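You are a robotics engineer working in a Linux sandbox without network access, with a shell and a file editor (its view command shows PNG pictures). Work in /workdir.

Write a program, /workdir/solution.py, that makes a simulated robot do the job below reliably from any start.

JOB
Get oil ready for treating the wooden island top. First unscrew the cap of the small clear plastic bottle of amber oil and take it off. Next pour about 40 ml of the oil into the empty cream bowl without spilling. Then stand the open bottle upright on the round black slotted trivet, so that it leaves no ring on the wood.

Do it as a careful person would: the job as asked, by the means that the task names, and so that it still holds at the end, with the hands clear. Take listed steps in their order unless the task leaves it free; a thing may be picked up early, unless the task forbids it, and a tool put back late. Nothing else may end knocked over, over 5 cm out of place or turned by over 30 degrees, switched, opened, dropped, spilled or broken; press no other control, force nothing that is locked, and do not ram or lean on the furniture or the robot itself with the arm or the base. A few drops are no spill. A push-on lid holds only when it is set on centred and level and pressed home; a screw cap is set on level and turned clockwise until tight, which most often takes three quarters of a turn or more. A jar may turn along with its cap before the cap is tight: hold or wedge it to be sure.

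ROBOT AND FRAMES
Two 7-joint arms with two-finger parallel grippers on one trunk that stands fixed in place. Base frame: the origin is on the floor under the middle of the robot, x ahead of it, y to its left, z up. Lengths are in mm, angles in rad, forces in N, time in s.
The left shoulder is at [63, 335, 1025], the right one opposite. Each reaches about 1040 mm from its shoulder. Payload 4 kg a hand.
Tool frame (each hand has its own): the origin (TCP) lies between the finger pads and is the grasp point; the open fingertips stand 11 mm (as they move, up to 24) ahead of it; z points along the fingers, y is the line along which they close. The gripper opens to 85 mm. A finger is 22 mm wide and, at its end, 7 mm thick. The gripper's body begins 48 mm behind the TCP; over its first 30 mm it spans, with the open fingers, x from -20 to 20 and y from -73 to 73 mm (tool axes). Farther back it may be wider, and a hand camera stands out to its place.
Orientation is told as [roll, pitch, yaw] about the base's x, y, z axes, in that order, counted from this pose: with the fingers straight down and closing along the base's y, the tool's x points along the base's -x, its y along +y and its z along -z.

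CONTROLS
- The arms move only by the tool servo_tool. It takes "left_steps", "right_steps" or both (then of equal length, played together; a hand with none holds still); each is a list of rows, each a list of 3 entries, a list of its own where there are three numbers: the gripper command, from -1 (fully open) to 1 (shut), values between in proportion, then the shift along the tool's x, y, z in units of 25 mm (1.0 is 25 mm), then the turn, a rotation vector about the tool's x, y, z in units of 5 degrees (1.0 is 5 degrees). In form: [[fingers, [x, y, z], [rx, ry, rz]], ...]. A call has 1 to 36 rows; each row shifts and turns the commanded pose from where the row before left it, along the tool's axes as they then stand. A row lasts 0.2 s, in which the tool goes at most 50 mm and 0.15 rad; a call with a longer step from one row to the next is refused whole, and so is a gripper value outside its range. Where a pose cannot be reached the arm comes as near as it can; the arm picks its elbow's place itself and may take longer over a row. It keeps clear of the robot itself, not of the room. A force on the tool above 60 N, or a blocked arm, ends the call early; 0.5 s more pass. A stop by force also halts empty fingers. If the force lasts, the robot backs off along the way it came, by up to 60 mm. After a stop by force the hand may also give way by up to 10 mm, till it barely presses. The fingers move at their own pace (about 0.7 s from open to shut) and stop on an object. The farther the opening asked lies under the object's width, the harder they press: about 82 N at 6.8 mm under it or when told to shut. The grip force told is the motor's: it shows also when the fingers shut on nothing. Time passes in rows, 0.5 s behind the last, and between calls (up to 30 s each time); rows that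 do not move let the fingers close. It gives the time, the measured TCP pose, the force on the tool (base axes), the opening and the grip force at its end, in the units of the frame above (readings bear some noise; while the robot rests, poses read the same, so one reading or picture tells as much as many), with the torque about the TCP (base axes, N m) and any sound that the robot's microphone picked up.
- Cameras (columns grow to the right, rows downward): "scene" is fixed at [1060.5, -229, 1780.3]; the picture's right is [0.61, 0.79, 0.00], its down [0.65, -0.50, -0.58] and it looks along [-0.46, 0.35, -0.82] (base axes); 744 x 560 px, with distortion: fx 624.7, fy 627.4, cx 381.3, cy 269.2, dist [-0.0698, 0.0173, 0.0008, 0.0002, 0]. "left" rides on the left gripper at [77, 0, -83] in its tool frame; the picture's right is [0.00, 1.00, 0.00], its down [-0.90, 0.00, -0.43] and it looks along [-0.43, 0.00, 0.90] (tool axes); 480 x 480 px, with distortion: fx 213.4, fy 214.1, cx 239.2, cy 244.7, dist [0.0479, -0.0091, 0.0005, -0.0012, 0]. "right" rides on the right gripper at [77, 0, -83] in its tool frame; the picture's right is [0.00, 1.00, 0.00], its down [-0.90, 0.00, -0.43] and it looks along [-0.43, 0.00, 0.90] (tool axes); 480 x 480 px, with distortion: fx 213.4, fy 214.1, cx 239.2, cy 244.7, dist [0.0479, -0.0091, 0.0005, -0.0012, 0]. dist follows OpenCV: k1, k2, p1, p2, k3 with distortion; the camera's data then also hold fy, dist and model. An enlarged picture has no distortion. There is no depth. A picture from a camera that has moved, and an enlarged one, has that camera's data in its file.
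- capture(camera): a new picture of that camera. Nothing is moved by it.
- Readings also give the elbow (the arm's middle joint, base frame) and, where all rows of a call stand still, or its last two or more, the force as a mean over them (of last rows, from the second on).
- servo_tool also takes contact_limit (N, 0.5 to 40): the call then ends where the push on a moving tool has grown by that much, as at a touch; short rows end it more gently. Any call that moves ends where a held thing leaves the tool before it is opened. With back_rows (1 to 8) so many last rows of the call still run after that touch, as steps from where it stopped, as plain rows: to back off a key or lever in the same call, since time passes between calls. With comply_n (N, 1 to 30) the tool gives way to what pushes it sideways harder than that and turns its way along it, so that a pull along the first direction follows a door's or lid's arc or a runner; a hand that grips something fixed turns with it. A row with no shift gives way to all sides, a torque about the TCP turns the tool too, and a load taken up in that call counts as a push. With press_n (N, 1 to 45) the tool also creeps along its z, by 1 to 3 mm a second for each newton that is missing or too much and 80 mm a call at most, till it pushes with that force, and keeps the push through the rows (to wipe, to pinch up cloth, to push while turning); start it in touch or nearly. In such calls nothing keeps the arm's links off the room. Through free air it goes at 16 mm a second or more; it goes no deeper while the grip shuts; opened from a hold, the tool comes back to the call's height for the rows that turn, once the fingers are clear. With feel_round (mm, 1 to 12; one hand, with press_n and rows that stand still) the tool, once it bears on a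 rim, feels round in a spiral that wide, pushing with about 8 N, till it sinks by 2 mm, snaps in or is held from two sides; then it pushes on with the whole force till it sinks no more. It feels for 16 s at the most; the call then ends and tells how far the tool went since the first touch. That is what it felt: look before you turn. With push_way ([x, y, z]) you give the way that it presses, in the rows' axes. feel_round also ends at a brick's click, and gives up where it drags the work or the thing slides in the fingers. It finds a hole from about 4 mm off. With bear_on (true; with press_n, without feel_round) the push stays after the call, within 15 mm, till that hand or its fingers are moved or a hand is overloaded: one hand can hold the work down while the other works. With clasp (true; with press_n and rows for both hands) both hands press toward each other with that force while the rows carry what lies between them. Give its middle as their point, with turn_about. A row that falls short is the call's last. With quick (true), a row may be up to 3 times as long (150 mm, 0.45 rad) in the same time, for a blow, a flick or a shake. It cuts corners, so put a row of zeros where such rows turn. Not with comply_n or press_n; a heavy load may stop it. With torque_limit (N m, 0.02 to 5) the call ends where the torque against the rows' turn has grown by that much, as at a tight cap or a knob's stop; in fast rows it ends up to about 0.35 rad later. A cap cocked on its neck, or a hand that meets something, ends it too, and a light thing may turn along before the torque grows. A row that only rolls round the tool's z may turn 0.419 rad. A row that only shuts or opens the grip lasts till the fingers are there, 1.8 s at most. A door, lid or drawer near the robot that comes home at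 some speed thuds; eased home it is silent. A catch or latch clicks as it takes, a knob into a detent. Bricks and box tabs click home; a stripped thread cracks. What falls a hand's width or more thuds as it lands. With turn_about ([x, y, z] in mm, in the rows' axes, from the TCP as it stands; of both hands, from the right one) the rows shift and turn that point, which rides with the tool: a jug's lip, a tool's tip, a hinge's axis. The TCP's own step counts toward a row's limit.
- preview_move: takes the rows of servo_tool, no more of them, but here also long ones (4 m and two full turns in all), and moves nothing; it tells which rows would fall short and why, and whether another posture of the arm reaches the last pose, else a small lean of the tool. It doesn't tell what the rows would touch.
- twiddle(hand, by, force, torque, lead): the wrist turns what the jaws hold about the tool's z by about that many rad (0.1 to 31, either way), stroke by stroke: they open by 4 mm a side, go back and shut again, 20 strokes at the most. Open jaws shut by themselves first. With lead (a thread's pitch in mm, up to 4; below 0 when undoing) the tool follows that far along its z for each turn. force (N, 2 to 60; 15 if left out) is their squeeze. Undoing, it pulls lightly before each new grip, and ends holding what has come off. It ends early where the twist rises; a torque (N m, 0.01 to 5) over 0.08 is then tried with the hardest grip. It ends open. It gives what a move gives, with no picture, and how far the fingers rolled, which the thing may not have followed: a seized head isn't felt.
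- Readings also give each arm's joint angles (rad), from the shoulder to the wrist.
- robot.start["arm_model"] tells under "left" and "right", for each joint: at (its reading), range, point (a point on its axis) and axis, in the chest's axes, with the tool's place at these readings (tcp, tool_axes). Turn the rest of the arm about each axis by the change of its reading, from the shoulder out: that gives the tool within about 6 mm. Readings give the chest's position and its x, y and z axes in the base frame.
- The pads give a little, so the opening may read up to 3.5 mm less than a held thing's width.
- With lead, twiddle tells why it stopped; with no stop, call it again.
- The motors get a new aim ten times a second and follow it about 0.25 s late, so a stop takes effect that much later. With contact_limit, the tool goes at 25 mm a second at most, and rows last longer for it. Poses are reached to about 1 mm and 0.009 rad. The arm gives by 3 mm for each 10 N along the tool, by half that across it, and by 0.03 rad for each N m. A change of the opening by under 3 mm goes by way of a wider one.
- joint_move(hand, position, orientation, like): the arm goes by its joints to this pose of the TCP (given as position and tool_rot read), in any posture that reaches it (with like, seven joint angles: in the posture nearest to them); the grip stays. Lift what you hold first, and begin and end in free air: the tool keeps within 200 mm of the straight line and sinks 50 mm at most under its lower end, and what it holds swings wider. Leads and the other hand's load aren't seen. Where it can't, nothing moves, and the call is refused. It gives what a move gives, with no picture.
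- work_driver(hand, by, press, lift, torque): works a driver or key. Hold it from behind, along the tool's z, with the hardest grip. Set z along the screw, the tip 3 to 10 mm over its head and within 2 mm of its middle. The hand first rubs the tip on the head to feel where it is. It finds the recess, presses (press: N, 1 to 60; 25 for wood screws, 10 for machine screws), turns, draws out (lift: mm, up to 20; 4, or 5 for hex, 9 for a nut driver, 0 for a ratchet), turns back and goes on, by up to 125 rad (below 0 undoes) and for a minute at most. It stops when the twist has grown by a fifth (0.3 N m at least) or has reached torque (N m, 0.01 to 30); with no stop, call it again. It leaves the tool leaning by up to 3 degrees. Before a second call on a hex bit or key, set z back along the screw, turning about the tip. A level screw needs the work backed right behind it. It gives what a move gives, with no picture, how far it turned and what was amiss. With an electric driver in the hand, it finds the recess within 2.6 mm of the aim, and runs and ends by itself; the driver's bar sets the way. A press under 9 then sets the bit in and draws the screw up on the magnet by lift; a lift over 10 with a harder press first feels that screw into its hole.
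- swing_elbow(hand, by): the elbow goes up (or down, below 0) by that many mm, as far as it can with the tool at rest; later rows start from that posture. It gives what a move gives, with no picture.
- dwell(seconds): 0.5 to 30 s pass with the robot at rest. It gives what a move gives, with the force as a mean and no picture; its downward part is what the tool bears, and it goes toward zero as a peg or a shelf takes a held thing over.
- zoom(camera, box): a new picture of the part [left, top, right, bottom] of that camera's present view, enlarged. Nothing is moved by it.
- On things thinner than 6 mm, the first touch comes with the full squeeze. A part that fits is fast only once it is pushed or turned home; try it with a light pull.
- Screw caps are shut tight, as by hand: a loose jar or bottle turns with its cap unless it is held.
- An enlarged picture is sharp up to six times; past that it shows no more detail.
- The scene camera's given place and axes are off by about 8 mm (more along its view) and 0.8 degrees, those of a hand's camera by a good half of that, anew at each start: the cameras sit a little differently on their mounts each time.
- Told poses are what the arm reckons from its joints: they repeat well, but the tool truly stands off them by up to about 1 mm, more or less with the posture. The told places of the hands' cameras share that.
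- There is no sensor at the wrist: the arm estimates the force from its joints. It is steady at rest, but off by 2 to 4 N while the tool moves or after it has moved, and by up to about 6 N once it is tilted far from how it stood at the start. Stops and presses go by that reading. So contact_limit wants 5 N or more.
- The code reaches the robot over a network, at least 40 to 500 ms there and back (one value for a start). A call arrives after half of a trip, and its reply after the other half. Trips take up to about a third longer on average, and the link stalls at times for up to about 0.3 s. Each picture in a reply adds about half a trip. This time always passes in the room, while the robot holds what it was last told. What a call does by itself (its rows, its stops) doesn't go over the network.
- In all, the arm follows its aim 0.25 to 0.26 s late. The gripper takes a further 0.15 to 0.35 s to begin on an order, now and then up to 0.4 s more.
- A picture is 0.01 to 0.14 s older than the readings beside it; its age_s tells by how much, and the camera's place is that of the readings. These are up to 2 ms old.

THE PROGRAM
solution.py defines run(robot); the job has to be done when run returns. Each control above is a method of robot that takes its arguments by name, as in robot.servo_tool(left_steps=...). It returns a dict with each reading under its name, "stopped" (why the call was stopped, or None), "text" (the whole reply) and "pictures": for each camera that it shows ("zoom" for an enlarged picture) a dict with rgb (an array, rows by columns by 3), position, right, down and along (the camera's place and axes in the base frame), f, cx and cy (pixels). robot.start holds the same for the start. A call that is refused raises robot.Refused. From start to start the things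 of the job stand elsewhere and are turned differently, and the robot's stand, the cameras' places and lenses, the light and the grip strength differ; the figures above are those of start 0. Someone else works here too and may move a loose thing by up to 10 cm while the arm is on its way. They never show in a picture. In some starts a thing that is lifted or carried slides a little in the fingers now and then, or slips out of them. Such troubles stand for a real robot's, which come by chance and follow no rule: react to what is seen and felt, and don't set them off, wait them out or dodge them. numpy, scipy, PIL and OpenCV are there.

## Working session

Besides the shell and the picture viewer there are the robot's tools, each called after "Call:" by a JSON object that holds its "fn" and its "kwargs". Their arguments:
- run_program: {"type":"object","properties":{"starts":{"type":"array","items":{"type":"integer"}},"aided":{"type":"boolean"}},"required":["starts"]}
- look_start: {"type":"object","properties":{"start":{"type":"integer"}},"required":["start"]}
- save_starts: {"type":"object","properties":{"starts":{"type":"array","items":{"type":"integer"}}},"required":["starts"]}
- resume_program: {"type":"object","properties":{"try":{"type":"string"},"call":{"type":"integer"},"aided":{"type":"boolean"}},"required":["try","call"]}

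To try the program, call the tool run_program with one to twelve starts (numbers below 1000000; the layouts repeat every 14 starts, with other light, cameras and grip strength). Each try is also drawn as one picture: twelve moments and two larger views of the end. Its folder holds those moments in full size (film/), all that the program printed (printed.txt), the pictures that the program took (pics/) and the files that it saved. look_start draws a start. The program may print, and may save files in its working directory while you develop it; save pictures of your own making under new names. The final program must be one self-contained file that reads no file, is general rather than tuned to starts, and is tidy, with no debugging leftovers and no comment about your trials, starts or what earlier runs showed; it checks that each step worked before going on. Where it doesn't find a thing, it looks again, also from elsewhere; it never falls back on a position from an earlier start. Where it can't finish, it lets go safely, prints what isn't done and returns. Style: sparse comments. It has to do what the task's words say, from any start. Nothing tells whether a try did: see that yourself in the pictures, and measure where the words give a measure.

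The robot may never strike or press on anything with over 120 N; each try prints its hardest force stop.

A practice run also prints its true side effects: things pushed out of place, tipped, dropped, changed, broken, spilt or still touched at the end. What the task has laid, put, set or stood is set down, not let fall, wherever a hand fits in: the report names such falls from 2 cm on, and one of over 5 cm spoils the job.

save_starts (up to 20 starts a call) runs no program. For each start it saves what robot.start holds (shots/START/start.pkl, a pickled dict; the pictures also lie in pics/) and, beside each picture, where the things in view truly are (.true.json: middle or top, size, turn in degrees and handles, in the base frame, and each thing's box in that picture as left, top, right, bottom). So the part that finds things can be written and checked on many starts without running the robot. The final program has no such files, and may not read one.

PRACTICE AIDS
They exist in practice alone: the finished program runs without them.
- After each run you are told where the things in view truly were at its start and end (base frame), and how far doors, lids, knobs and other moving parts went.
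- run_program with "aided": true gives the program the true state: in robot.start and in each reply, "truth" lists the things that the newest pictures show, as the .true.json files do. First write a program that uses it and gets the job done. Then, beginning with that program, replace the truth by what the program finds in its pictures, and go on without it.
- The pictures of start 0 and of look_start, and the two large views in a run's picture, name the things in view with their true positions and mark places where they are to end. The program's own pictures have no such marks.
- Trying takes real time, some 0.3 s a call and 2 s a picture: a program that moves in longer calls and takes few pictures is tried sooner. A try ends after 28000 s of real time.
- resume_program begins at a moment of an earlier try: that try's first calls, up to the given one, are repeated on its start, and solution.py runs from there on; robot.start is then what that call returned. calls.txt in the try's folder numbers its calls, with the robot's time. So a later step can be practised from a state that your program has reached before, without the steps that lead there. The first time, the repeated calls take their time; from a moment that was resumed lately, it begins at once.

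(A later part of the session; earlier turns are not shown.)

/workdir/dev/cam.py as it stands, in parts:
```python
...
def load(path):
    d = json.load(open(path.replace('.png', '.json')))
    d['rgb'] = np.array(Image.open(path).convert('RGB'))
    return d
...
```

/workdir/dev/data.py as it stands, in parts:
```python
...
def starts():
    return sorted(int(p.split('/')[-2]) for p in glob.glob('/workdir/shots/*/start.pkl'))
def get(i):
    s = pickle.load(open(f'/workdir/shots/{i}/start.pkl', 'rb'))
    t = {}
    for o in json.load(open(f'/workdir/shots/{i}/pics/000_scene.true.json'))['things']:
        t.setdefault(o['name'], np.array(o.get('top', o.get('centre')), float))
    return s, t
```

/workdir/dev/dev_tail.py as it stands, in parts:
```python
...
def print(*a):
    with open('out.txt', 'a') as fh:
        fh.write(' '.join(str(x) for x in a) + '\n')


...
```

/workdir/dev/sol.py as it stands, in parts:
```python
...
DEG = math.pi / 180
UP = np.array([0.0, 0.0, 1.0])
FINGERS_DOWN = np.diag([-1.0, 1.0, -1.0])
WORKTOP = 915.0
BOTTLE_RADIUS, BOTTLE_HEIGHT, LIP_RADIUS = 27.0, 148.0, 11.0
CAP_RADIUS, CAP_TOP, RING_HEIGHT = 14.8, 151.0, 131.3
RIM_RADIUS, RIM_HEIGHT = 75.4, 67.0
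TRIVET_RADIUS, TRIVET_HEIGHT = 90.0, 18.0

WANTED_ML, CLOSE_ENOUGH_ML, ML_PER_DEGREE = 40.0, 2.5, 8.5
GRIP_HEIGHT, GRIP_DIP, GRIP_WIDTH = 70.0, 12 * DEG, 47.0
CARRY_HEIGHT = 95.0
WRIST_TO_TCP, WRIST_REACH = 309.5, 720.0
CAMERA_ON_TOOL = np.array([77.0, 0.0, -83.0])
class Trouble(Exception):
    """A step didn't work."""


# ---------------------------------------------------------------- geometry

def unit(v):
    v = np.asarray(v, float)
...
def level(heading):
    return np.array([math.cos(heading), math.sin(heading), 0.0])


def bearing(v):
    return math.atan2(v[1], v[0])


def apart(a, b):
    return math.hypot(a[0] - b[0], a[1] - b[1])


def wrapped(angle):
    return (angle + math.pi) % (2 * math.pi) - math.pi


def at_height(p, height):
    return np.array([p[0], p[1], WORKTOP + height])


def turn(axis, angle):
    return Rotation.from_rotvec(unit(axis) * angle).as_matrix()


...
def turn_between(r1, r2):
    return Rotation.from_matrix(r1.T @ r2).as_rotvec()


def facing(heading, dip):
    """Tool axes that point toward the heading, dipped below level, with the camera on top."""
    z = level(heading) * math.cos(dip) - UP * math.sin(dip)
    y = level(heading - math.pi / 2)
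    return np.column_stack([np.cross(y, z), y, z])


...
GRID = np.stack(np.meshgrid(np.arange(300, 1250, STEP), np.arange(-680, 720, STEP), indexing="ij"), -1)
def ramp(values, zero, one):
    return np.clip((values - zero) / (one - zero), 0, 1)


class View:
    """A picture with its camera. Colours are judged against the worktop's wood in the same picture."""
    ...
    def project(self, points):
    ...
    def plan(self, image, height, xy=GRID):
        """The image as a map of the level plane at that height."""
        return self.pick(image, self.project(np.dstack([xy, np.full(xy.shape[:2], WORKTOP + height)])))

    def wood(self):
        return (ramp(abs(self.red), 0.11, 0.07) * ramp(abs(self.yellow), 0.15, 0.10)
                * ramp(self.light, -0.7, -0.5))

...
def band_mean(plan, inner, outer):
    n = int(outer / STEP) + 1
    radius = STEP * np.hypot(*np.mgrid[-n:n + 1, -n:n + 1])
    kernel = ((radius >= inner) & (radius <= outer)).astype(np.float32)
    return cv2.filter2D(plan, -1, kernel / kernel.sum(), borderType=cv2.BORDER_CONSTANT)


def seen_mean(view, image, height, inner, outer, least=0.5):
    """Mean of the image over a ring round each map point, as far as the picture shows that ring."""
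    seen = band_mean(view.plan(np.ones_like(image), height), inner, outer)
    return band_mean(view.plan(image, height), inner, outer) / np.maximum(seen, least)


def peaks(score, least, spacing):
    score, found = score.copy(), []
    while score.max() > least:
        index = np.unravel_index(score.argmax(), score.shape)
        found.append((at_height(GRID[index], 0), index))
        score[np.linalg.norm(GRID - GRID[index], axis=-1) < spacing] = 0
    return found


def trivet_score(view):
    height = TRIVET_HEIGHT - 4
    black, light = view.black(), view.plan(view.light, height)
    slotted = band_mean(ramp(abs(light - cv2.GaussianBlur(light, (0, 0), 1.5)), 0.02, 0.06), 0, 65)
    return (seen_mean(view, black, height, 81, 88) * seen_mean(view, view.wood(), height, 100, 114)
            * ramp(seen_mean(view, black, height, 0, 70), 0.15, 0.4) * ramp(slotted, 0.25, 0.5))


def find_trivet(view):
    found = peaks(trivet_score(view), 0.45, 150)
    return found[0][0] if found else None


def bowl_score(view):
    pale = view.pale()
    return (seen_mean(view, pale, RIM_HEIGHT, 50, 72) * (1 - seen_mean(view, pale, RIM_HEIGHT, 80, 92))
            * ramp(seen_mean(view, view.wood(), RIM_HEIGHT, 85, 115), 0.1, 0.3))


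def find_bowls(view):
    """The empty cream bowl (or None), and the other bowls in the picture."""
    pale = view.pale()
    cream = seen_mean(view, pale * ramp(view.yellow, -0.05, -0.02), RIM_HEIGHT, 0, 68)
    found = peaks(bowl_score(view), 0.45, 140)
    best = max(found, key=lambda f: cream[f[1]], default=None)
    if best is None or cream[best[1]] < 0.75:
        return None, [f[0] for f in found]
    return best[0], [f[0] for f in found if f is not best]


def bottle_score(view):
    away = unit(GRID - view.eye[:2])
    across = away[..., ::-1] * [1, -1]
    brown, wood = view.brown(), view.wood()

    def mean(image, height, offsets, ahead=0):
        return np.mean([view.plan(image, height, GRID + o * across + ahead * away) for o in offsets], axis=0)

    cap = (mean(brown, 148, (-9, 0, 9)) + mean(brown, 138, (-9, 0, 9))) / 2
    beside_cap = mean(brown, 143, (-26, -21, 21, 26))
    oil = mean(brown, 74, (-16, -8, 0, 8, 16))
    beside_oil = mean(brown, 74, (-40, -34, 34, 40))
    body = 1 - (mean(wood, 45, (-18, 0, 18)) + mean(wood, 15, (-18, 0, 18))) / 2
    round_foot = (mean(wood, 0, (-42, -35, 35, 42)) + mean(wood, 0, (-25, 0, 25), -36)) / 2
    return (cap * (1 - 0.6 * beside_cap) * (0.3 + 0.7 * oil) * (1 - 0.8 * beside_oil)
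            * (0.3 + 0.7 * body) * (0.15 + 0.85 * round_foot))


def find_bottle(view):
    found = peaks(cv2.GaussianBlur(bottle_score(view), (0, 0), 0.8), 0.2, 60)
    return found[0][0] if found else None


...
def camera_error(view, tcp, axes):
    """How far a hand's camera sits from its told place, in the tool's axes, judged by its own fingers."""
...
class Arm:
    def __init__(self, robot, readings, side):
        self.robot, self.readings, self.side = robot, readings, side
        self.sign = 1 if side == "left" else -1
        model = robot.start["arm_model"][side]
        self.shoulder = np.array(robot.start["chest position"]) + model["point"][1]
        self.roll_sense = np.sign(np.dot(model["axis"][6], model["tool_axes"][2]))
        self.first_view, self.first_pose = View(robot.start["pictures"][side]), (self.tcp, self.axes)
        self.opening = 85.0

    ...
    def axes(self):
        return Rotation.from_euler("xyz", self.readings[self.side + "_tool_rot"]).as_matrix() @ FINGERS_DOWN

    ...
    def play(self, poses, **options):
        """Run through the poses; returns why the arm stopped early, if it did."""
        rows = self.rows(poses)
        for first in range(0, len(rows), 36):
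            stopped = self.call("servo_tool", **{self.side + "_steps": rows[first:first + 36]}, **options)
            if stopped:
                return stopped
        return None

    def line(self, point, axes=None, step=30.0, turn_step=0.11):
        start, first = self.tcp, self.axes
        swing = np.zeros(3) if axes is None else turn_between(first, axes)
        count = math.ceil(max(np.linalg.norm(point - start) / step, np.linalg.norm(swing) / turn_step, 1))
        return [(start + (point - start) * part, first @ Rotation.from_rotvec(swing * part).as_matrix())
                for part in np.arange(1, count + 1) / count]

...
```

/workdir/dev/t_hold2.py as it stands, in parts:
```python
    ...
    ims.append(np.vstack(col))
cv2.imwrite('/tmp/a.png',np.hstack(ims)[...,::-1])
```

```bash
cd /workdir/dev && grep -v "zoom\|capture\|dwell" ../runs/013_start8/log.txt | cut -c1-150 | sed 's/servo_tool//'; cat data.py; python3 - <<'E'
from data import get
import json,glob
for i in range(14):
    t=json.load(open(f'../shots/{i}/pics/000_scene.true.json')) if glob.glob(f'../shots/{i}/pics/000_scene.true.json') else get(i)[1]
    t=t if isinstance(t,list) else t.get('things',t)
    if i==0: print(str(t)[:900])
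E
```

```text
1  t=3.6 left [337.6, 166.0, 1193.6] q=[0.457, 0.037, -0.073, 1.351, 0.0, 1.758, -0.003] F=[-1.0, -1.1, 0.3] w=85.3 None | []
2  t=6.9 right [345.9, -149.7, 1194.3] q=[0.616, 0.066, 0.07, 1.316, -0.01, 1.758, 0.012] F=[0.9, 0.6, 0.3] w=85.3 None | []
3  t=9.1 right [429.7, -335.3, 1196.0] q=[0.365, -0.255, 0.264, 1.717, 0.127, 1.15, -0.113] F=[0.3, -0.3, 0.1] w=85.3 None | []
4  t=13.0 left [561.9, 61.9, 1131.9] q=[1.07, 0.099, 0.649, 2.208, 0.241, -0.386, -0.251] F=[2.6, 1.0, -1.7] w=85.3 None | []
7  t=15.8 left [560.6, 66.1, 1009.3] q=[0.909, 0.595, 0.597, 2.466, 0.169, -1.237, -0.353] F=[2.9, -1.0, 0.4] w=85.3 None | []
9  t=17.4 left [620.3, 31.5, 994.6] q=[0.894, 0.703, 0.578, 2.258, 0.148, -1.143, -0.408] F=[3.7, 1.2, -0.9] w=85.3 None | []
11  t=18.9 left [660.8, 10.5, 985.5] q=[0.869, 0.757, 0.557, 2.11, 0.148, -1.04, -0.429] F=[3.0, -0.5, -1.8] w=85.3 None | []
12  t=21.1 left [661.2, 10.3, 985.8] q=[0.869, 0.757, 0.557, 2.108, 0.148, -1.037, -0.429] F=[3.2, 0.3, -1.1] w=52.0 None | []
14  t=22.5 left [660.6, 10.2, 1016.1] q=[0.892, 0.679, 0.586, 2.098, 0.187, -0.955, -0.442] F=[2.7, 0.3, -3.8] w=52.0 None | []
16  t=24.4 left [660.2, 10.0, 1080.8] q=[0.906, 0.515, 0.588, 2.051, 0.25, -0.759, -0.431] F=[4.9, -0.3, -3.6] w=52.0 None | []
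18  t=26.3 left [649.4, -39.6, 1081.0] q=[1.063, 0.693, 0.693, 2.068, 0.051, -1.047, -0.178] F=[4.3, -0.3, -2.3] w=52.0 None | []
20  t=29.6 right [612.2, -56.5, 1203.4] q=[0.515, 0.567, 0.154, 0.62, -0.094, 1.635, 0.04] F=[-0.9, 0.9, 0.3] w=85.3 None | []
22  t=31.3 right [625.0, -52.0, 1166.6] q=[0.51, 0.578, 0.143, 0.726, -0.098, 1.525, 0.056] F=[-0.2, -0.5, 0.6] w=48.4 None | []
23 twiddle t=58.0 right [623.0, -52.9, 1175.7] q=[0.312, 0.597, -0.396, 0.7, 0.276, 1.55, 2.691] F=[-1.2, 0.0, 0.9] w=29.6 it has come off its thread 
24  t=59.6 right [609.3, -58.8, 1217.7] q=[0.34, 0.6, -0.391, 0.548, 0.283, 1.696, 2.71] F=[-0.8, 0.3, -0.9] w=29.6 None | []
26  t=63.1 right [609.1, -58.7, 1219.2] q=[0.515, 0.572, 0.171, 0.56, -0.112, 1.686, 0.14] F=[-1.1, 0.2, 2.3] w=29.6 None | []
27  t=65.8 right [599.0, -334.5, 1115.0] q=[0.255, 0.178, 0.325, 1.578, -0.099, 0.874, 0.089] F=[-0.7, -0.5, 0.9] w=29.6 None | []
29  t=68.0 right [699.8, -336.2, 1040.6] q=[0.065, 0.908, 0.346, 0.461, -0.276, 1.791, 0.087] F=[0.0, -1.0, 0.2] w=29.6 None | []
30  t=69.7 right [700.4, -335.6, 956.7] q=[0.103, 0.894, 0.335, 0.77, -0.258, 1.508, 0.124] F=[0.2, 0.0, 1.2] w=29.6 None | []
31  t=71.6 right [699.6, -336.2, 941.8] q=[0.106, 0.897, 0.332, 0.81, -0.257, 1.466, 0.127] F=[0.6, -1.3, 1.6] w=29.6 stopped in row 6 (righ
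32  t=72.8 right [699.7, -336.2, 941.7] q=[0.106, 0.897, 0.332, 0.81, -0.257, 1.464, 0.127] F=[0.6, -1.2, 0.9] w=55.1 None | []
33  t=74.5 right [700.6, -336.9, 1040.7] q=[0.051, 0.92, 0.318, 0.433, -0.264, 1.808, 0.086] F=[0.7, -1.3, 1.2] w=55.1 None | []
34  t=77.5 right [429.2, -334.4, 1195.0] q=[0.339, -0.253, 0.248, 1.721, 0.113, 1.147, -0.099] F=[-2.0, -0.4, 2.0] w=85.3 None | []
35  t=83.8 left [703.2, 501.4, 1085.2] q=[0.209, 0.555, 0.831, 2.08, 0.59, -0.96, -0.71] F=[3.4, -1.0, -2.6] w=51.5 None | []
36  t=88.6 right [747.4, 150.5, 1185.7] q=[0.464, 0.756, -0.126, 0.707, -0.262, 0.796, 0.438] F=[-0.6, 4.3, 0.4] w=85.3 None | []
39  t=90.2 left [683.8, 522.7, 1085.8] q=[0.175, 0.534, 0.84, 2.117, 0.599, -0.979, -0.702] F=[3.0, -0.7, -2.9] w=51.5 None | []
41  t=96.5 left [788.4, 478.1, 1043.5] q=[0.302, 0.668, 0.867, 1.635, 1.323, -0.499, -0.185] F=[0.3, -0.3, -0.9] w=51.5 None | []
44  t=100.0 left [796.7, 477.1, 1041.7] q=[0.309, 0.696, 0.887, 1.625, 1.265, -0.522, -0.003] F=[1.9, 0.7, -2.4] w=51.5 None | []
51  t=119.2 left [797.9, 477.5, 1045.1] q=[0.318, 0.7, 0.901, 1.63, 1.23, -0.525, 0.063] F=[2.8, 1.1, -3.3] w=51.5 None | []
58  t=138.2 left [799.2, 477.8, 1046.5] q=[0.316, 0.698, 0.895, 1.62, 1.264, -0.515, 0.038] F=[2.2, -0.1, -2.5] w=51.5 None | []
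66  t=158.2 left [782.8, 475.3, 1054.7] q=[0.295, 0.63, 0.841, 1.637, 1.395, -0.478, -0.349] F=[2.4, 0.3, -3.3] w=51.5 None | []
68  t=166.6 left [683.2, 522.1, 1084.3] q=[0.164, 0.534, 0.822, 2.124, 0.581, -0.984, -0.677] F=[1.9, -1.0, -2.8] w=51.5 None | []
70  t=171.3 right [655.8, -363.8, 1185.0] q=[-0.29, 0.129, -0.07, 1.684, -0.674, 0.527, 0.86] F=[0.1, 1.3, 2.0] w=85.3 None | []
73  t=179.6 left [814.5, -182.2, 1084.4] q=[0.771, 0.908, 0.374, 1.148, 0.403, -0.288, -0.674] F=[2.8, 0.5, -2.9] w=51.5 None | []
74  t=180.7 left [821.6, -221.1, 1084.6] q=[0.73, 0.965, 0.26, 0.991, 0.492, -0.194, -0.686] F=[3.0, -0.8, -2.5] w=51.5 None | []
76  t=182.6 left [820.7, -222.6, 1017.2] q=[0.798, 1.065, 0.415, 1.054, 0.349, -0.356, -0.674] F=[3.0, 1.5, -2.2] w=51.5 None | []
78  t=185.0 left [821.2, -220.5, 1003.7] q=[0.806, 1.086, 0.435, 1.063, 0.309, -0.374, -0.656] F=[2.1, 1.1, -0.1] w=51.5 stopped in row 8 (l
80  t=186.7 left [821.2, -220.5, 1003.7] q=[0.806, 1.086, 0.435, 1.063, 0.309, -0.374, -0.656] F=[2.3, 0.6, -0.5] w=84.8 None | []
81  t=188.8 left [749.1, -168.7, 1022.4] q=[0.897, 0.895, 0.492, 1.478, 0.236, -0.579, -0.559] F=[3.0, 0.9, -2.8] w=84.8 None | []
84  t=190.9 left [701.1, -133.1, 1141.6] q=[0.918, 0.593, 0.469, 1.602, 0.389, -0.424, -0.588] F=[2.9, 0.3, -0.3] w=84.8 None | []
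import pickle, json, glob
import numpy as np
def starts():
    return sorted(int(p.split('/')[-2]) for p in glob.glob('/workdir/shots/*/start.pkl'))
def get(i):
    s = pickle.load(open(f'/workdir/shots/{i}/start.pkl', 'rb'))
    t = {}
    for o in json.load(open(f'/workdir/shots/{i}/pics/000_scene.true.json'))['things']:
        t.setdefault(o['name'], np.array(o.get('top', o.get('centre')), float))
    return s, t
[{'name': 'block oil bottle', 'centre': [705.0, 40.0, 989.0], 'size': [54.0, 54.0, 148.0], 'yaw': 25.0, 'tilt': 0, 'foot_top_z': [915.0, 1063.0], 'box': [365, 317, 404, 377]}, {'name': 'prep bowl', 'centre': [792.0, 242.0, 949.0], 'size': [150.0, 148.0, 68.0], 'yaw': 68.0, 'tilt': 0, 'foot_top_z': [915.0, 983.0], 'box': [476, 268, 576, 358]}, {'name': 'trivet', 'top': [817.0, -116.0, 933.0], 'size': [122.0, 122.0], 'yaw': -90.0}, {'name': 'lid', 'centre': [705.0, 40.0, 1058.0], 'size': [30.0, 30.0, 16.0], 'yaw': 25.0, 'tilt': 0, 'foot_top_z': [1050.0, 1066.0], 'box': [373, 300, 395, 325]}]
```

```bash
cd /workdir/dev && python3 - <<'E'
from sol import *
from data import get
ims=[]
for i in range(14):
    best=max(range(i,60,14),key=lambda k:-get(k)[0]['pictures']['scene']['along'][2])
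    s,t=get(best); p=s['pictures']['scene']; v=View(p)
    im=np.dstack([v.plan(p['rgb'][...,c],0) for c in range(3)]).astype(np.uint8)[::-1,::-1].copy()
    for y in (-400,-200,0,200,400):
        cv2.line(im,(int((716-y)/4),225),(int((716-y)/4),237),(255,255,0))
    for x in (600,800,1000):
        cv2.line(im,(0,int((1248-x)/4)),(8,int((1248-x)/4)),(255,255,0))
    cv2.putText(im,str(i),(5,15),0,0.5,(255,0,255)); ims.append(cv2.resize(im,None,fx=1.3,fy=1.3))
while len(ims)%4: ims.append(ims[0]*0)
cv2.imwrite('/tmp/a.png',np.vstack([np.hstack(ims[k:k+4]) for k in range(0,len(ims),4)])[...,::-1])
E
```

```text
(no output)
```

View /tmp/a.png

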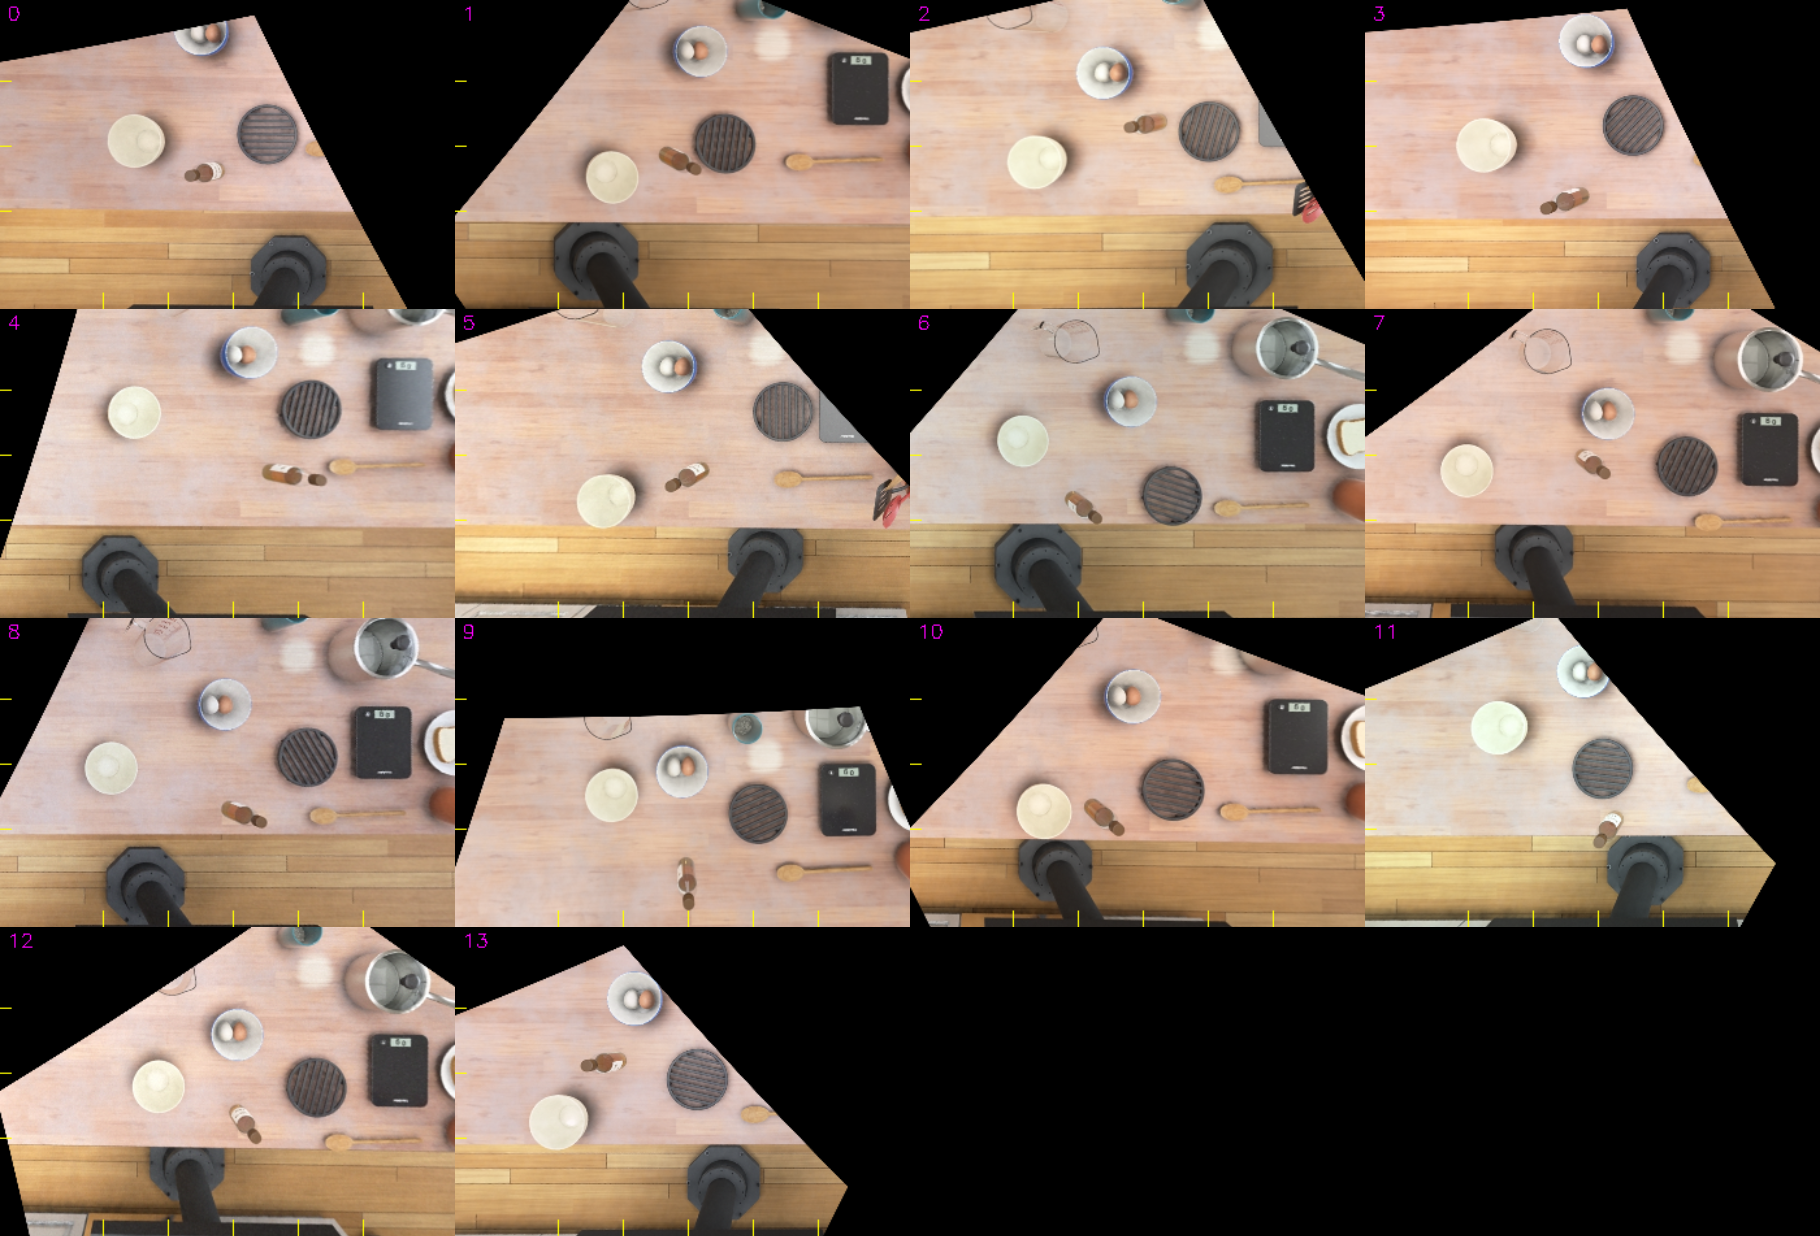

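```bash
cd /workdir/runs && for i in 1 2 3 4 5 6 7 8 9 10 11 13; do echo "$i $(grep lookout 013_start$i/out.txt | head -1 | awk '{printf "%.0f %.0f", $(NF-1), $NF}') $(grep '^4 ' 013_start$i/log.txt | cut -d' ' -f3-14) | $(grep '^7 ' 013_start$i/log.txt | cut -d' ' -f8-14)"; done; grep -v "zoom\|capture\|dwell" 013_start9/log.txt | cut -c1-100 | sed 's/servo_tool//' | grep left | tail -17; cat ../dev/base.py | head -60
```

```text
1 -14 -19 t=12.4 left [678.0, 111.4, 1131.8] q=[1.129, 0.379, 0.951, 1.965, 0.428, -0.323, -0.686] | q=[1.082, 0.815, 0.948, 2.185, 0.073, -0.958, -0.677]
2 -28 -28 t=12.9 left [754.2, -34.2, 1131.8] q=[0.403, 0.545, -0.117, 1.524, -0.236, -0.154, 0.288] | q=[0.271, 0.813, -0.298, 1.693, -0.051, -0.709, 0.251]
3 -5 -25 t=12.8 left [534.2, 65.8, 1131.4] q=[0.644, 0.166, -0.304, 2.119, 1.798, 0.843, -2.218] | q=[0.705, 0.588, -0.295, 2.36, 2.236, 1.353, -2.871]
4 -32 -32 t=12.4 left [642.9, -31.9, 1131.8] q=[0.37, 0.354, -0.239, 1.85, -0.223, -0.286, 0.283] | q=[0.298, 0.22, -0.298, 2.004, -0.175, -0.3, 0.22]
5 23 23 t=12.2 right [632.1, -87.2, 1129.1] q=[0.169, 0.225, -0.262, 2.04, -0.099, -0.337, 0.138] | q=[0.133, 0.621, -0.274, 2.227, 0.023, -1.044, 0.162]
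6 12 -13 t=13.9 left [533.1, 171.6, 1129.3] q=[0.531, 0.143, -0.363, 2.149, 1.623, 1.026, -2.199] | q=[0.616, 0.588, -0.311, 2.375, 2.025, 1.426, -2.88]
7 -21 -21 t=12.8 left [662.7, 107.8, 1131.5] q=[0.166, 0.264, -0.216, 1.984, -0.101, -0.326, 0.147] | q=[0.201, 0.648, -0.208, 2.114, -0.037, -0.976, 0.14]
8 -29 -29 t=13.0 left [561.9, 61.9, 1131.9] q=[1.07, 0.099, 0.649, 2.208, 0.241, -0.386, -0.251] | q=[0.909, 0.595, 0.597, 2.466, 0.169, -1.237, -0.353]
9 -74 -39 t=12.2 left [453.5, 109.6, 1130.2] q=[0.26, 0.197, 0.529, 2.087, -1.377, 1.403, 2.243] | q=[0.096, 0.625, 0.44, 2.246, -1.585, 1.611, 2.82]
10 9 -16 t=13.0 left [539.3, 136.3, 1129.7] q=[0.424, 0.195, -0.536, 2.103, 1.656, 1.054, -2.183] | q=[0.511, 0.115, -0.604, 2.145, 1.518, 1.155, -2.161]
11 -19 -34 t=13.5 left [501.3, -4.9, 1130.6] q=[0.644, 0.145, -0.349, 2.149, 1.981, 0.691, -2.283] | q=[0.702, 0.602, -0.332, 2.316, 2.447, 1.279, -2.834]
13 11 -9 t=13.9 left [697.1, 188.6, 1131.0] q=[0.534, 0.358, 0.03, 1.833, 1.792, 0.668, -2.136] | q=[0.511, 0.686, 0.0, 1.962, 2.302, 1.005, -2.775]
12  t=19.4 left [497.9, 2.1, 985.1] q=[0.339, 0.702, 0.328, 2.171, -1.902, 1.459, 2.796] F
14  t=20.8 left [497.8, 2.5, 1015.1] q=[0.347, 0.62, 0.339, 2.161, -1.871, 1.421, 2.716] F
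16  t=22.5 left [498.3, 1.9, 1080.5] q=[0.365, 0.454, 0.351, 2.11, -1.796, 1.34, 2.517] F=
18  t=25.6 left [649.7, -39.4, 1079.4] q=[1.114, 0.717, 0.773, 2.068, -3.065, 1.042, 2.896
35  t=81.1 left [662.7, 362.0, 1084.7] q=[0.618, 0.593, 1.185, 2.271, -2.452, 1.19, 2.314]
39  t=85.9 left [676.7, 366.3, 1084.8] q=[0.609, 0.614, 1.18, 2.225, -2.456, 1.162, 2.29] 
41  t=92.0 left [767.9, 296.8, 1044.8] q=[0.778, 0.827, 1.335, 1.77, -1.953, 0.836, 2.906]
44  t=95.3 left [774.9, 294.1, 1042.0] q=[0.775, 0.864, 1.353, 1.759, -1.991, 0.866, 3.056
51  t=113.9 left [775.3, 293.9, 1045.5] q=[0.792, 0.901, 1.414, 1.763, -2.011, 0.909, 3.06
59  t=133.3 left [761.8, 295.8, 1053.9] q=[0.806, 0.829, 1.389, 1.772, -1.916, 0.862, 2.74
61  t=141.4 left [676.5, 366.8, 1085.2] q=[0.621, 0.635, 1.211, 2.227, -2.45, 1.183, 2.258
66  t=152.4 left [661.7, -229.4, 1081.4] q=[1.262, 0.871, 0.925, 1.566, -2.646, 0.625, 2.0
68  t=154.2 left [661.4, -228.9, 1017.2] q=[1.267, 1.004, 0.948, 1.611, -2.787, 0.752, 2.1
70  t=156.6 left [660.7, -230.0, 1003.2] q=[1.265, 1.03, 0.937, 1.614, -2.826, 0.77, 2.169
72  t=158.1 left [660.7, -230.0, 1003.2] q=[1.265, 1.03, 0.937, 1.616, -2.826, 0.77, 2.169
73  t=159.9 left [596.5, -168.8, 1021.9] q=[1.375, 0.902, 1.009, 1.932, -2.82, 0.932, 2.24
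76  t=161.8 left [552.4, -128.1, 1142.1] q=[1.536, 0.531, 1.133, 2.012, -2.578, 0.71, 2.26
import math
import numpy as np
from scipy.spatial.transform import Rotation

DOWN = np.diag([-1.0, 1.0, -1.0])
UP = np.array([0.0, 0.0, 1.0])

def unit(v):
    v = np.asarray(v, float)
    return v / np.linalg.norm(v)

def turn(axis, angle):
    x, y, z = axis
    k = np.array([[0, -z, y], [z, 0, -x], [-y, x, 0]], float)
    return np.eye(3) + math.sin(angle) * k + (1 - math.cos(angle)) * (k @ k)

def rotvec(r):
    return Rotation.from_matrix(r).as_rotvec()

def from_rpy(rpy):
    return Rotation.from_euler("xyz", rpy).as_matrix() @ DOWN

def to_rpy(r):
    import warnings
    with warnings.catch_warnings():
        warnings.simplefilter('ignore')
        return Rotation.from_matrix(r @ DOWN).as_euler("xyz").tolist()

def facing(heading, dip):
    """Tool axes with z toward the heading, dipped below level, and the camera on top."""
    z = np.array([math.cos(heading) * math.cos(dip), math.sin(heading) * math.cos(dip), -math.sin(dip)])
    y = np.array([math.sin(heading), -math.cos(heading), 0.0])
    return np.column_stack([np.cross(y, z), y, z])

class Chain:
    def __init__(self, model, chest, axes):
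        axes = np.array(axes, float).T
        self.at = np.array(model["at"])
        self.lo, self.hi = np.array(model["range"]).T
        self.points = np.array(model["point"]) @ axes.T + chest
        self.axes = np.array([unit(a) for a in model["axis"]]) @ axes.T
        self.tcp = axes @ model["tcp"] + chest
        self.rot = Rotation.from_matrix(axes @ np.array(model["tool_axes"]).T).as_matrix()

    def forward(self, q):
        r, t = np.eye(3), np.zeros(3)
        points, axes = [], []
        for p, a, d in zip(self.points, self.axes, q - self.at):
            points.append(r @ p + t)
            axes.append(r @ a)
            s = turn(a, d)
            t = t + r @ (p - s @ p)
            r = r @ s
        return r @ self.tcp + t, r @ self.rot, np.array(points), np.array(axes)

    def solve(self, p, r, q, iters=60, rest=None):
        q = np.array(q, float)
        for _ in range(iters):
            tp, tr, pts, axs = self.forward(q)
            e = np.r_[(p - tp) / 300, rotvec(r @ tr.T)]
```

```bash
cd /workdir/dev && cat > t_start.py <<'E'
from sol import *
from data import *
np.set_printoptions(precision=0,suppress=True,linewidth=200)
R={}
for i in starts():
    s,t=get(i)
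    for side in ('left','right'):
        p=s['pictures'][side]; v=View(p); tcp=np.array(s[side+'_position']); axes=Rotation.from_euler('xyz',s[side+'_tool_rot']).as_matrix()@FINGERS_DOWN
        v.eye+=axes@camera_error(v,tcp,axes)
        for name,f,key in (('bottle',find_bottle(v),'block oil bottle'),('bowl',find_bowls(v)[0],'prep bowl'),('trivet',find_trivet(v),'trivet')):
            R.setdefault((side,name),[]).append(np.nan if f is None else apart(f,t[key]))
for k,r in R.items():
    r=np.array(r); print(k,'none',np.isnan(r).sum(),'bad',(r>40).sum(),'median %.0f'%np.nanmedian(r),'max good %.0f'%r[r<40].max())
E
python3 t_start.py
```

```text
('left', 'bottle') none 32 bad 0 median 10 max good 21
('left', 'bowl') none 16 bad 0 median 6 max good 27
('left', 'trivet') none 48 bad 0 median 11 max good 17
('right', 'bottle') none 31 bad 1 median 12 max good 24
('right', 'bowl') none 55 bad 2 median 37 max good 37
('right', 'trivet') none 8 bad 0 median 5 max good 19
```

```bash
cd /workdir/dev && python3 - <<'E'
s=open('p0_head.py').read()
s=s.replace('''WANTED_ML, CLOSE_ENOUGH_ML, ML_PER_DEGREE = 40.0, 2.5, 8.5
GRIP_HEIGHT, GRIP_DIP, GRIP_WIDTH = 70.0, 12 * DEG, 47.0
CARRY_HEIGHT = 95.0
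''','''WANTED_ML, CLOSE_ENOUGH_ML, ML_PER_DEGREE = 40.0, 3.0, 10.0
DRY_TILT, STEEPEST_TILT = 76.0, 100.0  # degrees
GRIP_HEIGHT, GRIP_DIP, GRIP_WIDTH = 66.0, 12 * DEG, 47.0
CARRY_HEIGHT = 95.0
''')
s=s.replace('''    """A step didn't work."""
''','''    """A step didn't work."""


class Slipped(Trouble):
    """What a hand held has left it."""
''')
open('p0_head.py','w').write(s)

s=open('p1_vision.py').read()
a=s.index('def peaks'); b=s.index('def bottle_score')
s=s[:a]+'''def peaks(score, least, spacing):
    """The spots of the worktop where the score is highest, best first."""
    score, found = score.copy(), []
    while score.max() > least:
        found.append(at_height(GRID[np.unravel_index(score.argmax(), score.shape)], 0))
        score[distance_map(found[-1]) < spacing] = 0
    return found


def distance_map(point):
    return np.linalg.norm(GRID - point[:2], axis=-1)


def find_trivet(view):
    height = TRIVET_HEIGHT - 4
    black, light = view.black(), view.plan(view.light, height)
    slotted = band_mean(ramp(abs(light - cv2.GaussianBlur(light, (0, 0), 1.5)), 0.02, 0.06), 0, 65)
    score = (seen_mean(view, black, height, 81, 88) * seen_mean(view, view.wood(), height, 100, 114)
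             * ramp(seen_mean(view, black, height, 0, 70), 0.15, 0.4) * ramp(slotted, 0.25, 0.5))
    return next(iter(peaks(score, 0.45, 150)), None)


def find_any_bowls(view):
    pale = view.pale()
    return peaks(seen_mean(view, pale, RIM_HEIGHT, 50, 72) * (1 - seen_mean(view, pale, RIM_HEIGHT, 80, 92))
                 * ramp(seen_mean(view, view.wood(), RIM_HEIGHT, 85, 115), 0.1, 0.3), 0.45, 140)


def find_bowl(view):
    """The bowl that is cream all over."""
    cream = seen_mean(view, view.pale() * ramp(view.yellow, -0.05, -0.02), RIM_HEIGHT, 0, 68)
    rated = [(cream.flat[distance_map(bowl).argmin()], bowl) for bowl in find_any_bowls(view)]
    share, bowl = max(rated, key=lambda pair: pair[0], default=(0, None))
    return bowl if share > 0.75 else None


'''+s[b:]
s=s.replace('def bottle_score(view):\n','def find_bottle(view):\n    """The capped bottle: a brown cap over amber oil, with wood round its foot."""\n')
a=s.index('    return (cap * (1 - 0.6')
s=s[:a]+'''    score = (cap * (1 - 0.6 * beside_cap) * (0.3 + 0.7 * oil) * (1 - 0.8 * beside_oil)
             * (0.3 + 0.7 * body) * (0.15 + 0.85 * round_foot))
    return next(iter(peaks(cv2.GaussianBlur(score, (0, 0), 0.8), 0.2, 60)), None)
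'''
open('p1_vision.py','w').write(s)
E
cat > p3_arm.py <<'E'


# ---------------------------------------------------------------- arms

class Arm:
    def __init__(self, robot, readings, side):
        self.robot, self.readings, self.side = robot, readings, side
        self.sign = 1 if side == "left" else -1
        model = robot.start["arm_model"][side]
        self.shoulder = np.array(robot.start["chest position"]) + model["point"][1]
        self.roll_sense = np.sign(np.dot(model["axis"][6], model["tool_axes"][2]))
        self.opening = 85.0
        self.camera_error = np.zeros(3)
        self.calibrated = self.calibrate(robot.start["pictures"][side])

    @property
    def tcp(self):
        return np.array(self.readings[self.side + "_position"], float)

    @property
    def axes(self):
        return Rotation.from_euler("xyz", self.readings[self.side + "_tool_rot"]).as_matrix() @ FINGERS_DOWN

    @property
    def width(self):
        return self.readings[self.side + "_width"]

    def radial(self, point):
        return bearing(point - self.shoulder)

    def stretch(self, point, axes):
        return np.linalg.norm(point - WRIST_TO_TCP * axes[:, 2] - self.shoulder)

    def call(self, control, **arguments):
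        reply = getattr(self.robot, control)(**arguments)
        self.readings.update(reply)
        return reply["stopped"]

    def rows(self, poses):
        point, axes, rows = self.tcp, self.axes, []
        for next_point, next_axes in poses:
            rows.append([1 - self.opening / 42.5, (axes.T @ (next_point - point) / 25).tolist(),
                         (turn_between(axes, next_axes) / (5 * DEG)).tolist()])
            point, axes = next_point, next_axes
        return rows

    def play(self, poses, **options):
        """Run through the poses; returns why the arm stopped early, if it did."""
        rows = self.rows(poses)
        for first in range(0, len(rows), 36):
            stopped = self.call("servo_tool", **{self.side + "_steps": rows[first:first + 36]}, **options)
            if stopped and "left the tool" in stopped:
                raise Slipped(f"the {self.side} hand lost what it held")
            if stopped:
                return stopped
        return None

    def line(self, point, axes=None, step=30.0, turn_step=0.11):
        start, first = self.tcp, self.axes
        swing = np.zeros(3) if axes is None else turn_between(first, axes)
        count = math.ceil(max(np.linalg.norm(point - start) / step, np.linalg.norm(swing) / turn_step, 1))
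        return [(start + (point - start) * part, first @ Rotation.from_rotvec(swing * part).as_matrix())
                for part in np.arange(1, count + 1) / count]

    def follow(self, poses):
        stopped = self.play(poses)
        point, axes = poses[-1]
        if stopped:
            raise Trouble(f"the {self.side} arm was stopped: {stopped}")
        if np.linalg.norm(point - self.tcp) > 12 or np.linalg.norm(turn_between(self.axes, axes)) > 0.08:
            raise Trouble(f"the {self.side} arm fell short of {point.round()}")

    def move(self, point, axes=None, **pace):
        self.follow(self.line(point, axes, **pace))

    def feel(self, point, axes=None, limit=6):
        """Move slowly toward the point; True if something was met on the way."""
        return self.play(self.line(point, axes, step=3.5), contact_limit=limit) is not None

    def fingers(self, opening):
        self.opening = opening
        self.play([(self.tcp, self.axes)])

    def unwind(self):
        """Roll the last joint to the middle of its range."""
        angle = -self.roll_sense * self.readings[self.side + "_joint angles"][6]
        count = math.ceil(abs(angle) / 0.25) + 1
        self.follow([(self.tcp, self.axes @ turn(UP, angle * k / count)) for k in range(1, count + 1)])

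    def hover(self, x, outward, height, inward_degrees, dip_degrees):
        """Go to a pose on the arm's own side."""
        self.move(np.array([x, self.sign * outward, WORKTOP + height]),
                  facing(-self.sign * inward_degrees * DEG, dip_degrees * DEG))

    def park(self):
        self.hover(430, 335, 280, 0, 60)

    def calibrate(self, picture):
        error = camera_error(View(picture), self.tcp, self.axes)
        if error is not None:
            self.camera_error = error
        self.whole_view, self.whole_view_pose = self.view_of(picture), (self.tcp, self.axes)
        return error is not None

    def view_of(self, picture):
        return View(picture, self.axes @ self.camera_error)

    def picture(self):
        return self.robot.capture(camera=self.side)["pictures"][self.side]

    def look(self):
        return self.view_of(self.picture())

    def look_closely(self, point, radius):
        """An enlarged picture of a ball of that radius round the point."""
        view, (tcp, axes) = self.whole_view, self.whole_view_pose
        point = tcp + axes @ self.axes.T @ (point - self.tcp)
        middle = np.clip(view.project(point), 40, 440)
        half = np.clip(abs(view.project(point + radius * view.axes[:2]) - middle).max(), 40, 240)
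        corner = np.clip(middle - half, 0, 480 - 2 * half)
        box = [int(v) for v in (*corner, *(corner + 2 * half))]
        return self.view_of(self.robot.zoom(camera=self.side, box=box)["pictures"]["zoom"])

    def watch(self, thing, other, elsewhere=False):
        """Look steeply down at the thing, aside from the other arm's way to it."""
        options = []
        for steep, distance, aside in itertools.product((58, 53, 48, 43), (400, 450, 520, 600), range(30, 91, 10)):
            away = level(other.radial(thing) + math.pi - self.sign * aside * DEG)
            eye = thing + distance * (away * math.cos(steep * DEG) + UP * math.sin(steep * DEG))
            heading = bearing(-away) + np.clip(wrapped(self.radial(eye) - bearing(-away)), -0.4, 0.4)
            axes = facing(heading, (steep - 22) * DEG)
            point = eye - axes @ CAMERA_ON_TOOL
            stretch, gap = self.stretch(point, axes), abs(np.cross(point - thing, level(other.radial(thing)))[2])
            excesses = [stretch - WRIST_REACH + 20, 340 - stretch, 200 - gap, -point[1] - CLEAR_TO_THE_RIGHT,
                        90 - np.linalg.norm(point - self.tcp) if elsewhere else 0]
            cost = (np.maximum(excesses, 0).sum() + 0.03 * distance - 0.8 * steep
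                    + 10 * abs(wrapped(heading - self.radial(point))))
            options.append((cost, point, axes))
        self.move(*min(options, key=lambda option: option[0])[1:])
E
cat > p4_job.py <<'E'


# ---------------------------------------------------------------- the job

class Job:
    def __init__(self, robot):
        self.robot = robot
        readings = dict(robot.start)
        self.arms = [Arm(robot, readings, side) for side in ("left", "right")]
        self.holder, self.helper = self.arms
        self.bottle = self.bowl = self.trivet = None
        self.obstacles = []
        self.neck = cap_outline
        self.ring, self.dip = None, GRIP_DIP  # how the bottle sits in the holder's fingers
        self.undone = ["taking the cap off", f"pouring {WANTED_ML:.0f} ml", "standing the bottle on the trivet"]

    # ---- finding things

    def views(self, arms):
        """Pictures of the worktop from the scene camera and from ever new places of the free hands."""
        yield View(self.robot.capture(camera="scene")["pictures"]["scene"])
        for pose in OVERVIEWS:
            for arm in arms:
                arm.hover(*pose)
                yield arm.look()
                arm.park()
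            yield View(self.robot.capture(camera="scene")["pictures"]["scene"])

    def search(self, finder, name, arms):
        views = self.views(arms)
        for view in views:
            found = finder(view)
            if found is not None:
                return found
        raise Trouble(f"the {name} was not found")

    def note_bowls(self, view):
        seen = find_any_bowls(view)
        self.obstacles = seen + [old for old in self.obstacles if all(apart(old, new) > 120 for new in seen)]

    def survey(self):
        for arm in self.arms:
            arm.unwind()
            if not arm.calibrated:
                arm.park()
                arm.calibrate(arm.picture())
        scene = View(self.robot.start["pictures"]["scene"])
        for view in (scene, *(arm.whole_view for arm in self.arms)):
            self.note_bowls(view)
        self.bottle = self.search(find_bottle, "bottle", self.arms)
        self.bowl = self.search(find_bowl, "cream bowl", self.arms)
        self.trivet = self.search(find_trivet, "trivet", self.arms)

        def spare_reach(arm):
            return min(945 - apart(self.bowl, arm.shoulder), 1060 - apart(self.trivet, arm.shoulder),
                       1010 - apart(self.bottle, arm.shoulder))

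        self.helper, self.holder = sorted(self.arms, key=spare_reach)
        print('holder', self.holder.side, self.bottle, self.bowl, self.trivet)
        self.helper.park()
E
sed -i 's/^CARRY_HEIGHT = 95.0/CARRY_HEIGHT, CLEAR_TO_THE_RIGHT = 95.0, 380.0/' p0_head.py
python3 - <<'E'
import sys; sys.path.insert(0,'/workdir/dev')
from sol import *
# clearance of the hand above the rim while pouring
def pouring(tilt,slide,dip,sign=1):
    ring=(RING_HEIGHT-66-slide)*facing(0,dip)[2]; on=lambda h: ring+(h-RING_HEIGHT)*facing(0,dip)[2]
    way = level(-sign * 60 * DEG)
    axes = turn(np.cross(UP, way), tilt * DEG) @ facing(0, dip)
    spin = turn(UP, sign * 0.08 - bearing(axes[:, 2]))
    lip_on_tool = on(BOTTLE_HEIGHT) + LIP_RADIUS * facing(0, dip).T @ way
    height = max(125, 100 + 148 * math.cos(tilt * DEG) + 16 * math.sin(tilt * DEG) - 0.7 * max(tilt - 55, 0))
    lip = np.array([0,0,height]) - spin @ way * (15 + 150 * ramp(tilt, 50, 0))
    return lip - spin @ axes @ lip_on_tool, spin @ axes
pts=np.array([[x,y*s,z] for x in (-14,14) for s in (-1,1) for y,z in ((34,20),(40,-20),(52,-35),(64,-48),(64,-78),(45,-130))]+[[x,y,z] for x in (67,100) for y in (-25,25) for z in (-80,-115)]+[[-58,y,z] for y in (-25,25) for z in (-88,-126)])
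for slide,dip in ((0,12),(13,20),(22,25)):
    for tilt in (40,60,76,86,95):
        p,a=pouring(tilt,slide,dip*DEG); w=p+pts@a.T; r=np.hypot(w[:,0],w[:,1])
        d=np.hypot(np.maximum(r-76,0),np.maximum(w[:,2]-68,0))
        wr=p-309.5*a[:,2]
        print(slide,dip,tilt,'gap %.0f low %.0f'%(d.min(),w[:,2].min()),'tool dip %.0f'%(-math.asin(a[2,2])/DEG),'wrist',wr.round())
E
```

```text
0 12 40 gap 63 low 130 tool dip 28 wrist [-309.   78.  315.]
0 12 60 gap 45 low 111 tool dip 32 wrist [-276.   69.  316.]
0 12 76 gap 22 low 86 tool dip 32 wrist [-261.   76.  290.]
0 12 86 gap 24 low 90 tool dip 30 wrist [-255.   75.  286.]
0 12 95 gap 36 low 102 tool dip 28 wrist [-253.   72.  288.]
13 20 40 gap 71 low 139 tool dip 34 wrist [-279.   74.  352.]
13 20 60 gap 50 low 118 tool dip 35 wrist [-252.   60.  338.]
13 20 76 gap 24 low 90 tool dip 33 wrist [-245.   62.  297.]
13 20 86 gap 22 low 90 tool dip 30 wrist [-245.   60.  284.]
13 20 95 gap 33 low 100 tool dip 26 wrist [-248.   55.  278.]
22 25 40 gap 78 low 146 tool dip 38 wrist [-259.   71.  375.]
22 25 60 gap 55 low 123 tool dip 37 wrist [-239.   52.  351.]
22 25 76 gap 26 low 93 tool dip 33 wrist [-238.   52.  301.]
22 25 86 gap 23 low 91 tool dip 29 wrist [-242.   49.  281.]
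22 25 95 gap 32 low 100 tool dip 24 wrist [-249.   44.  270.]
```

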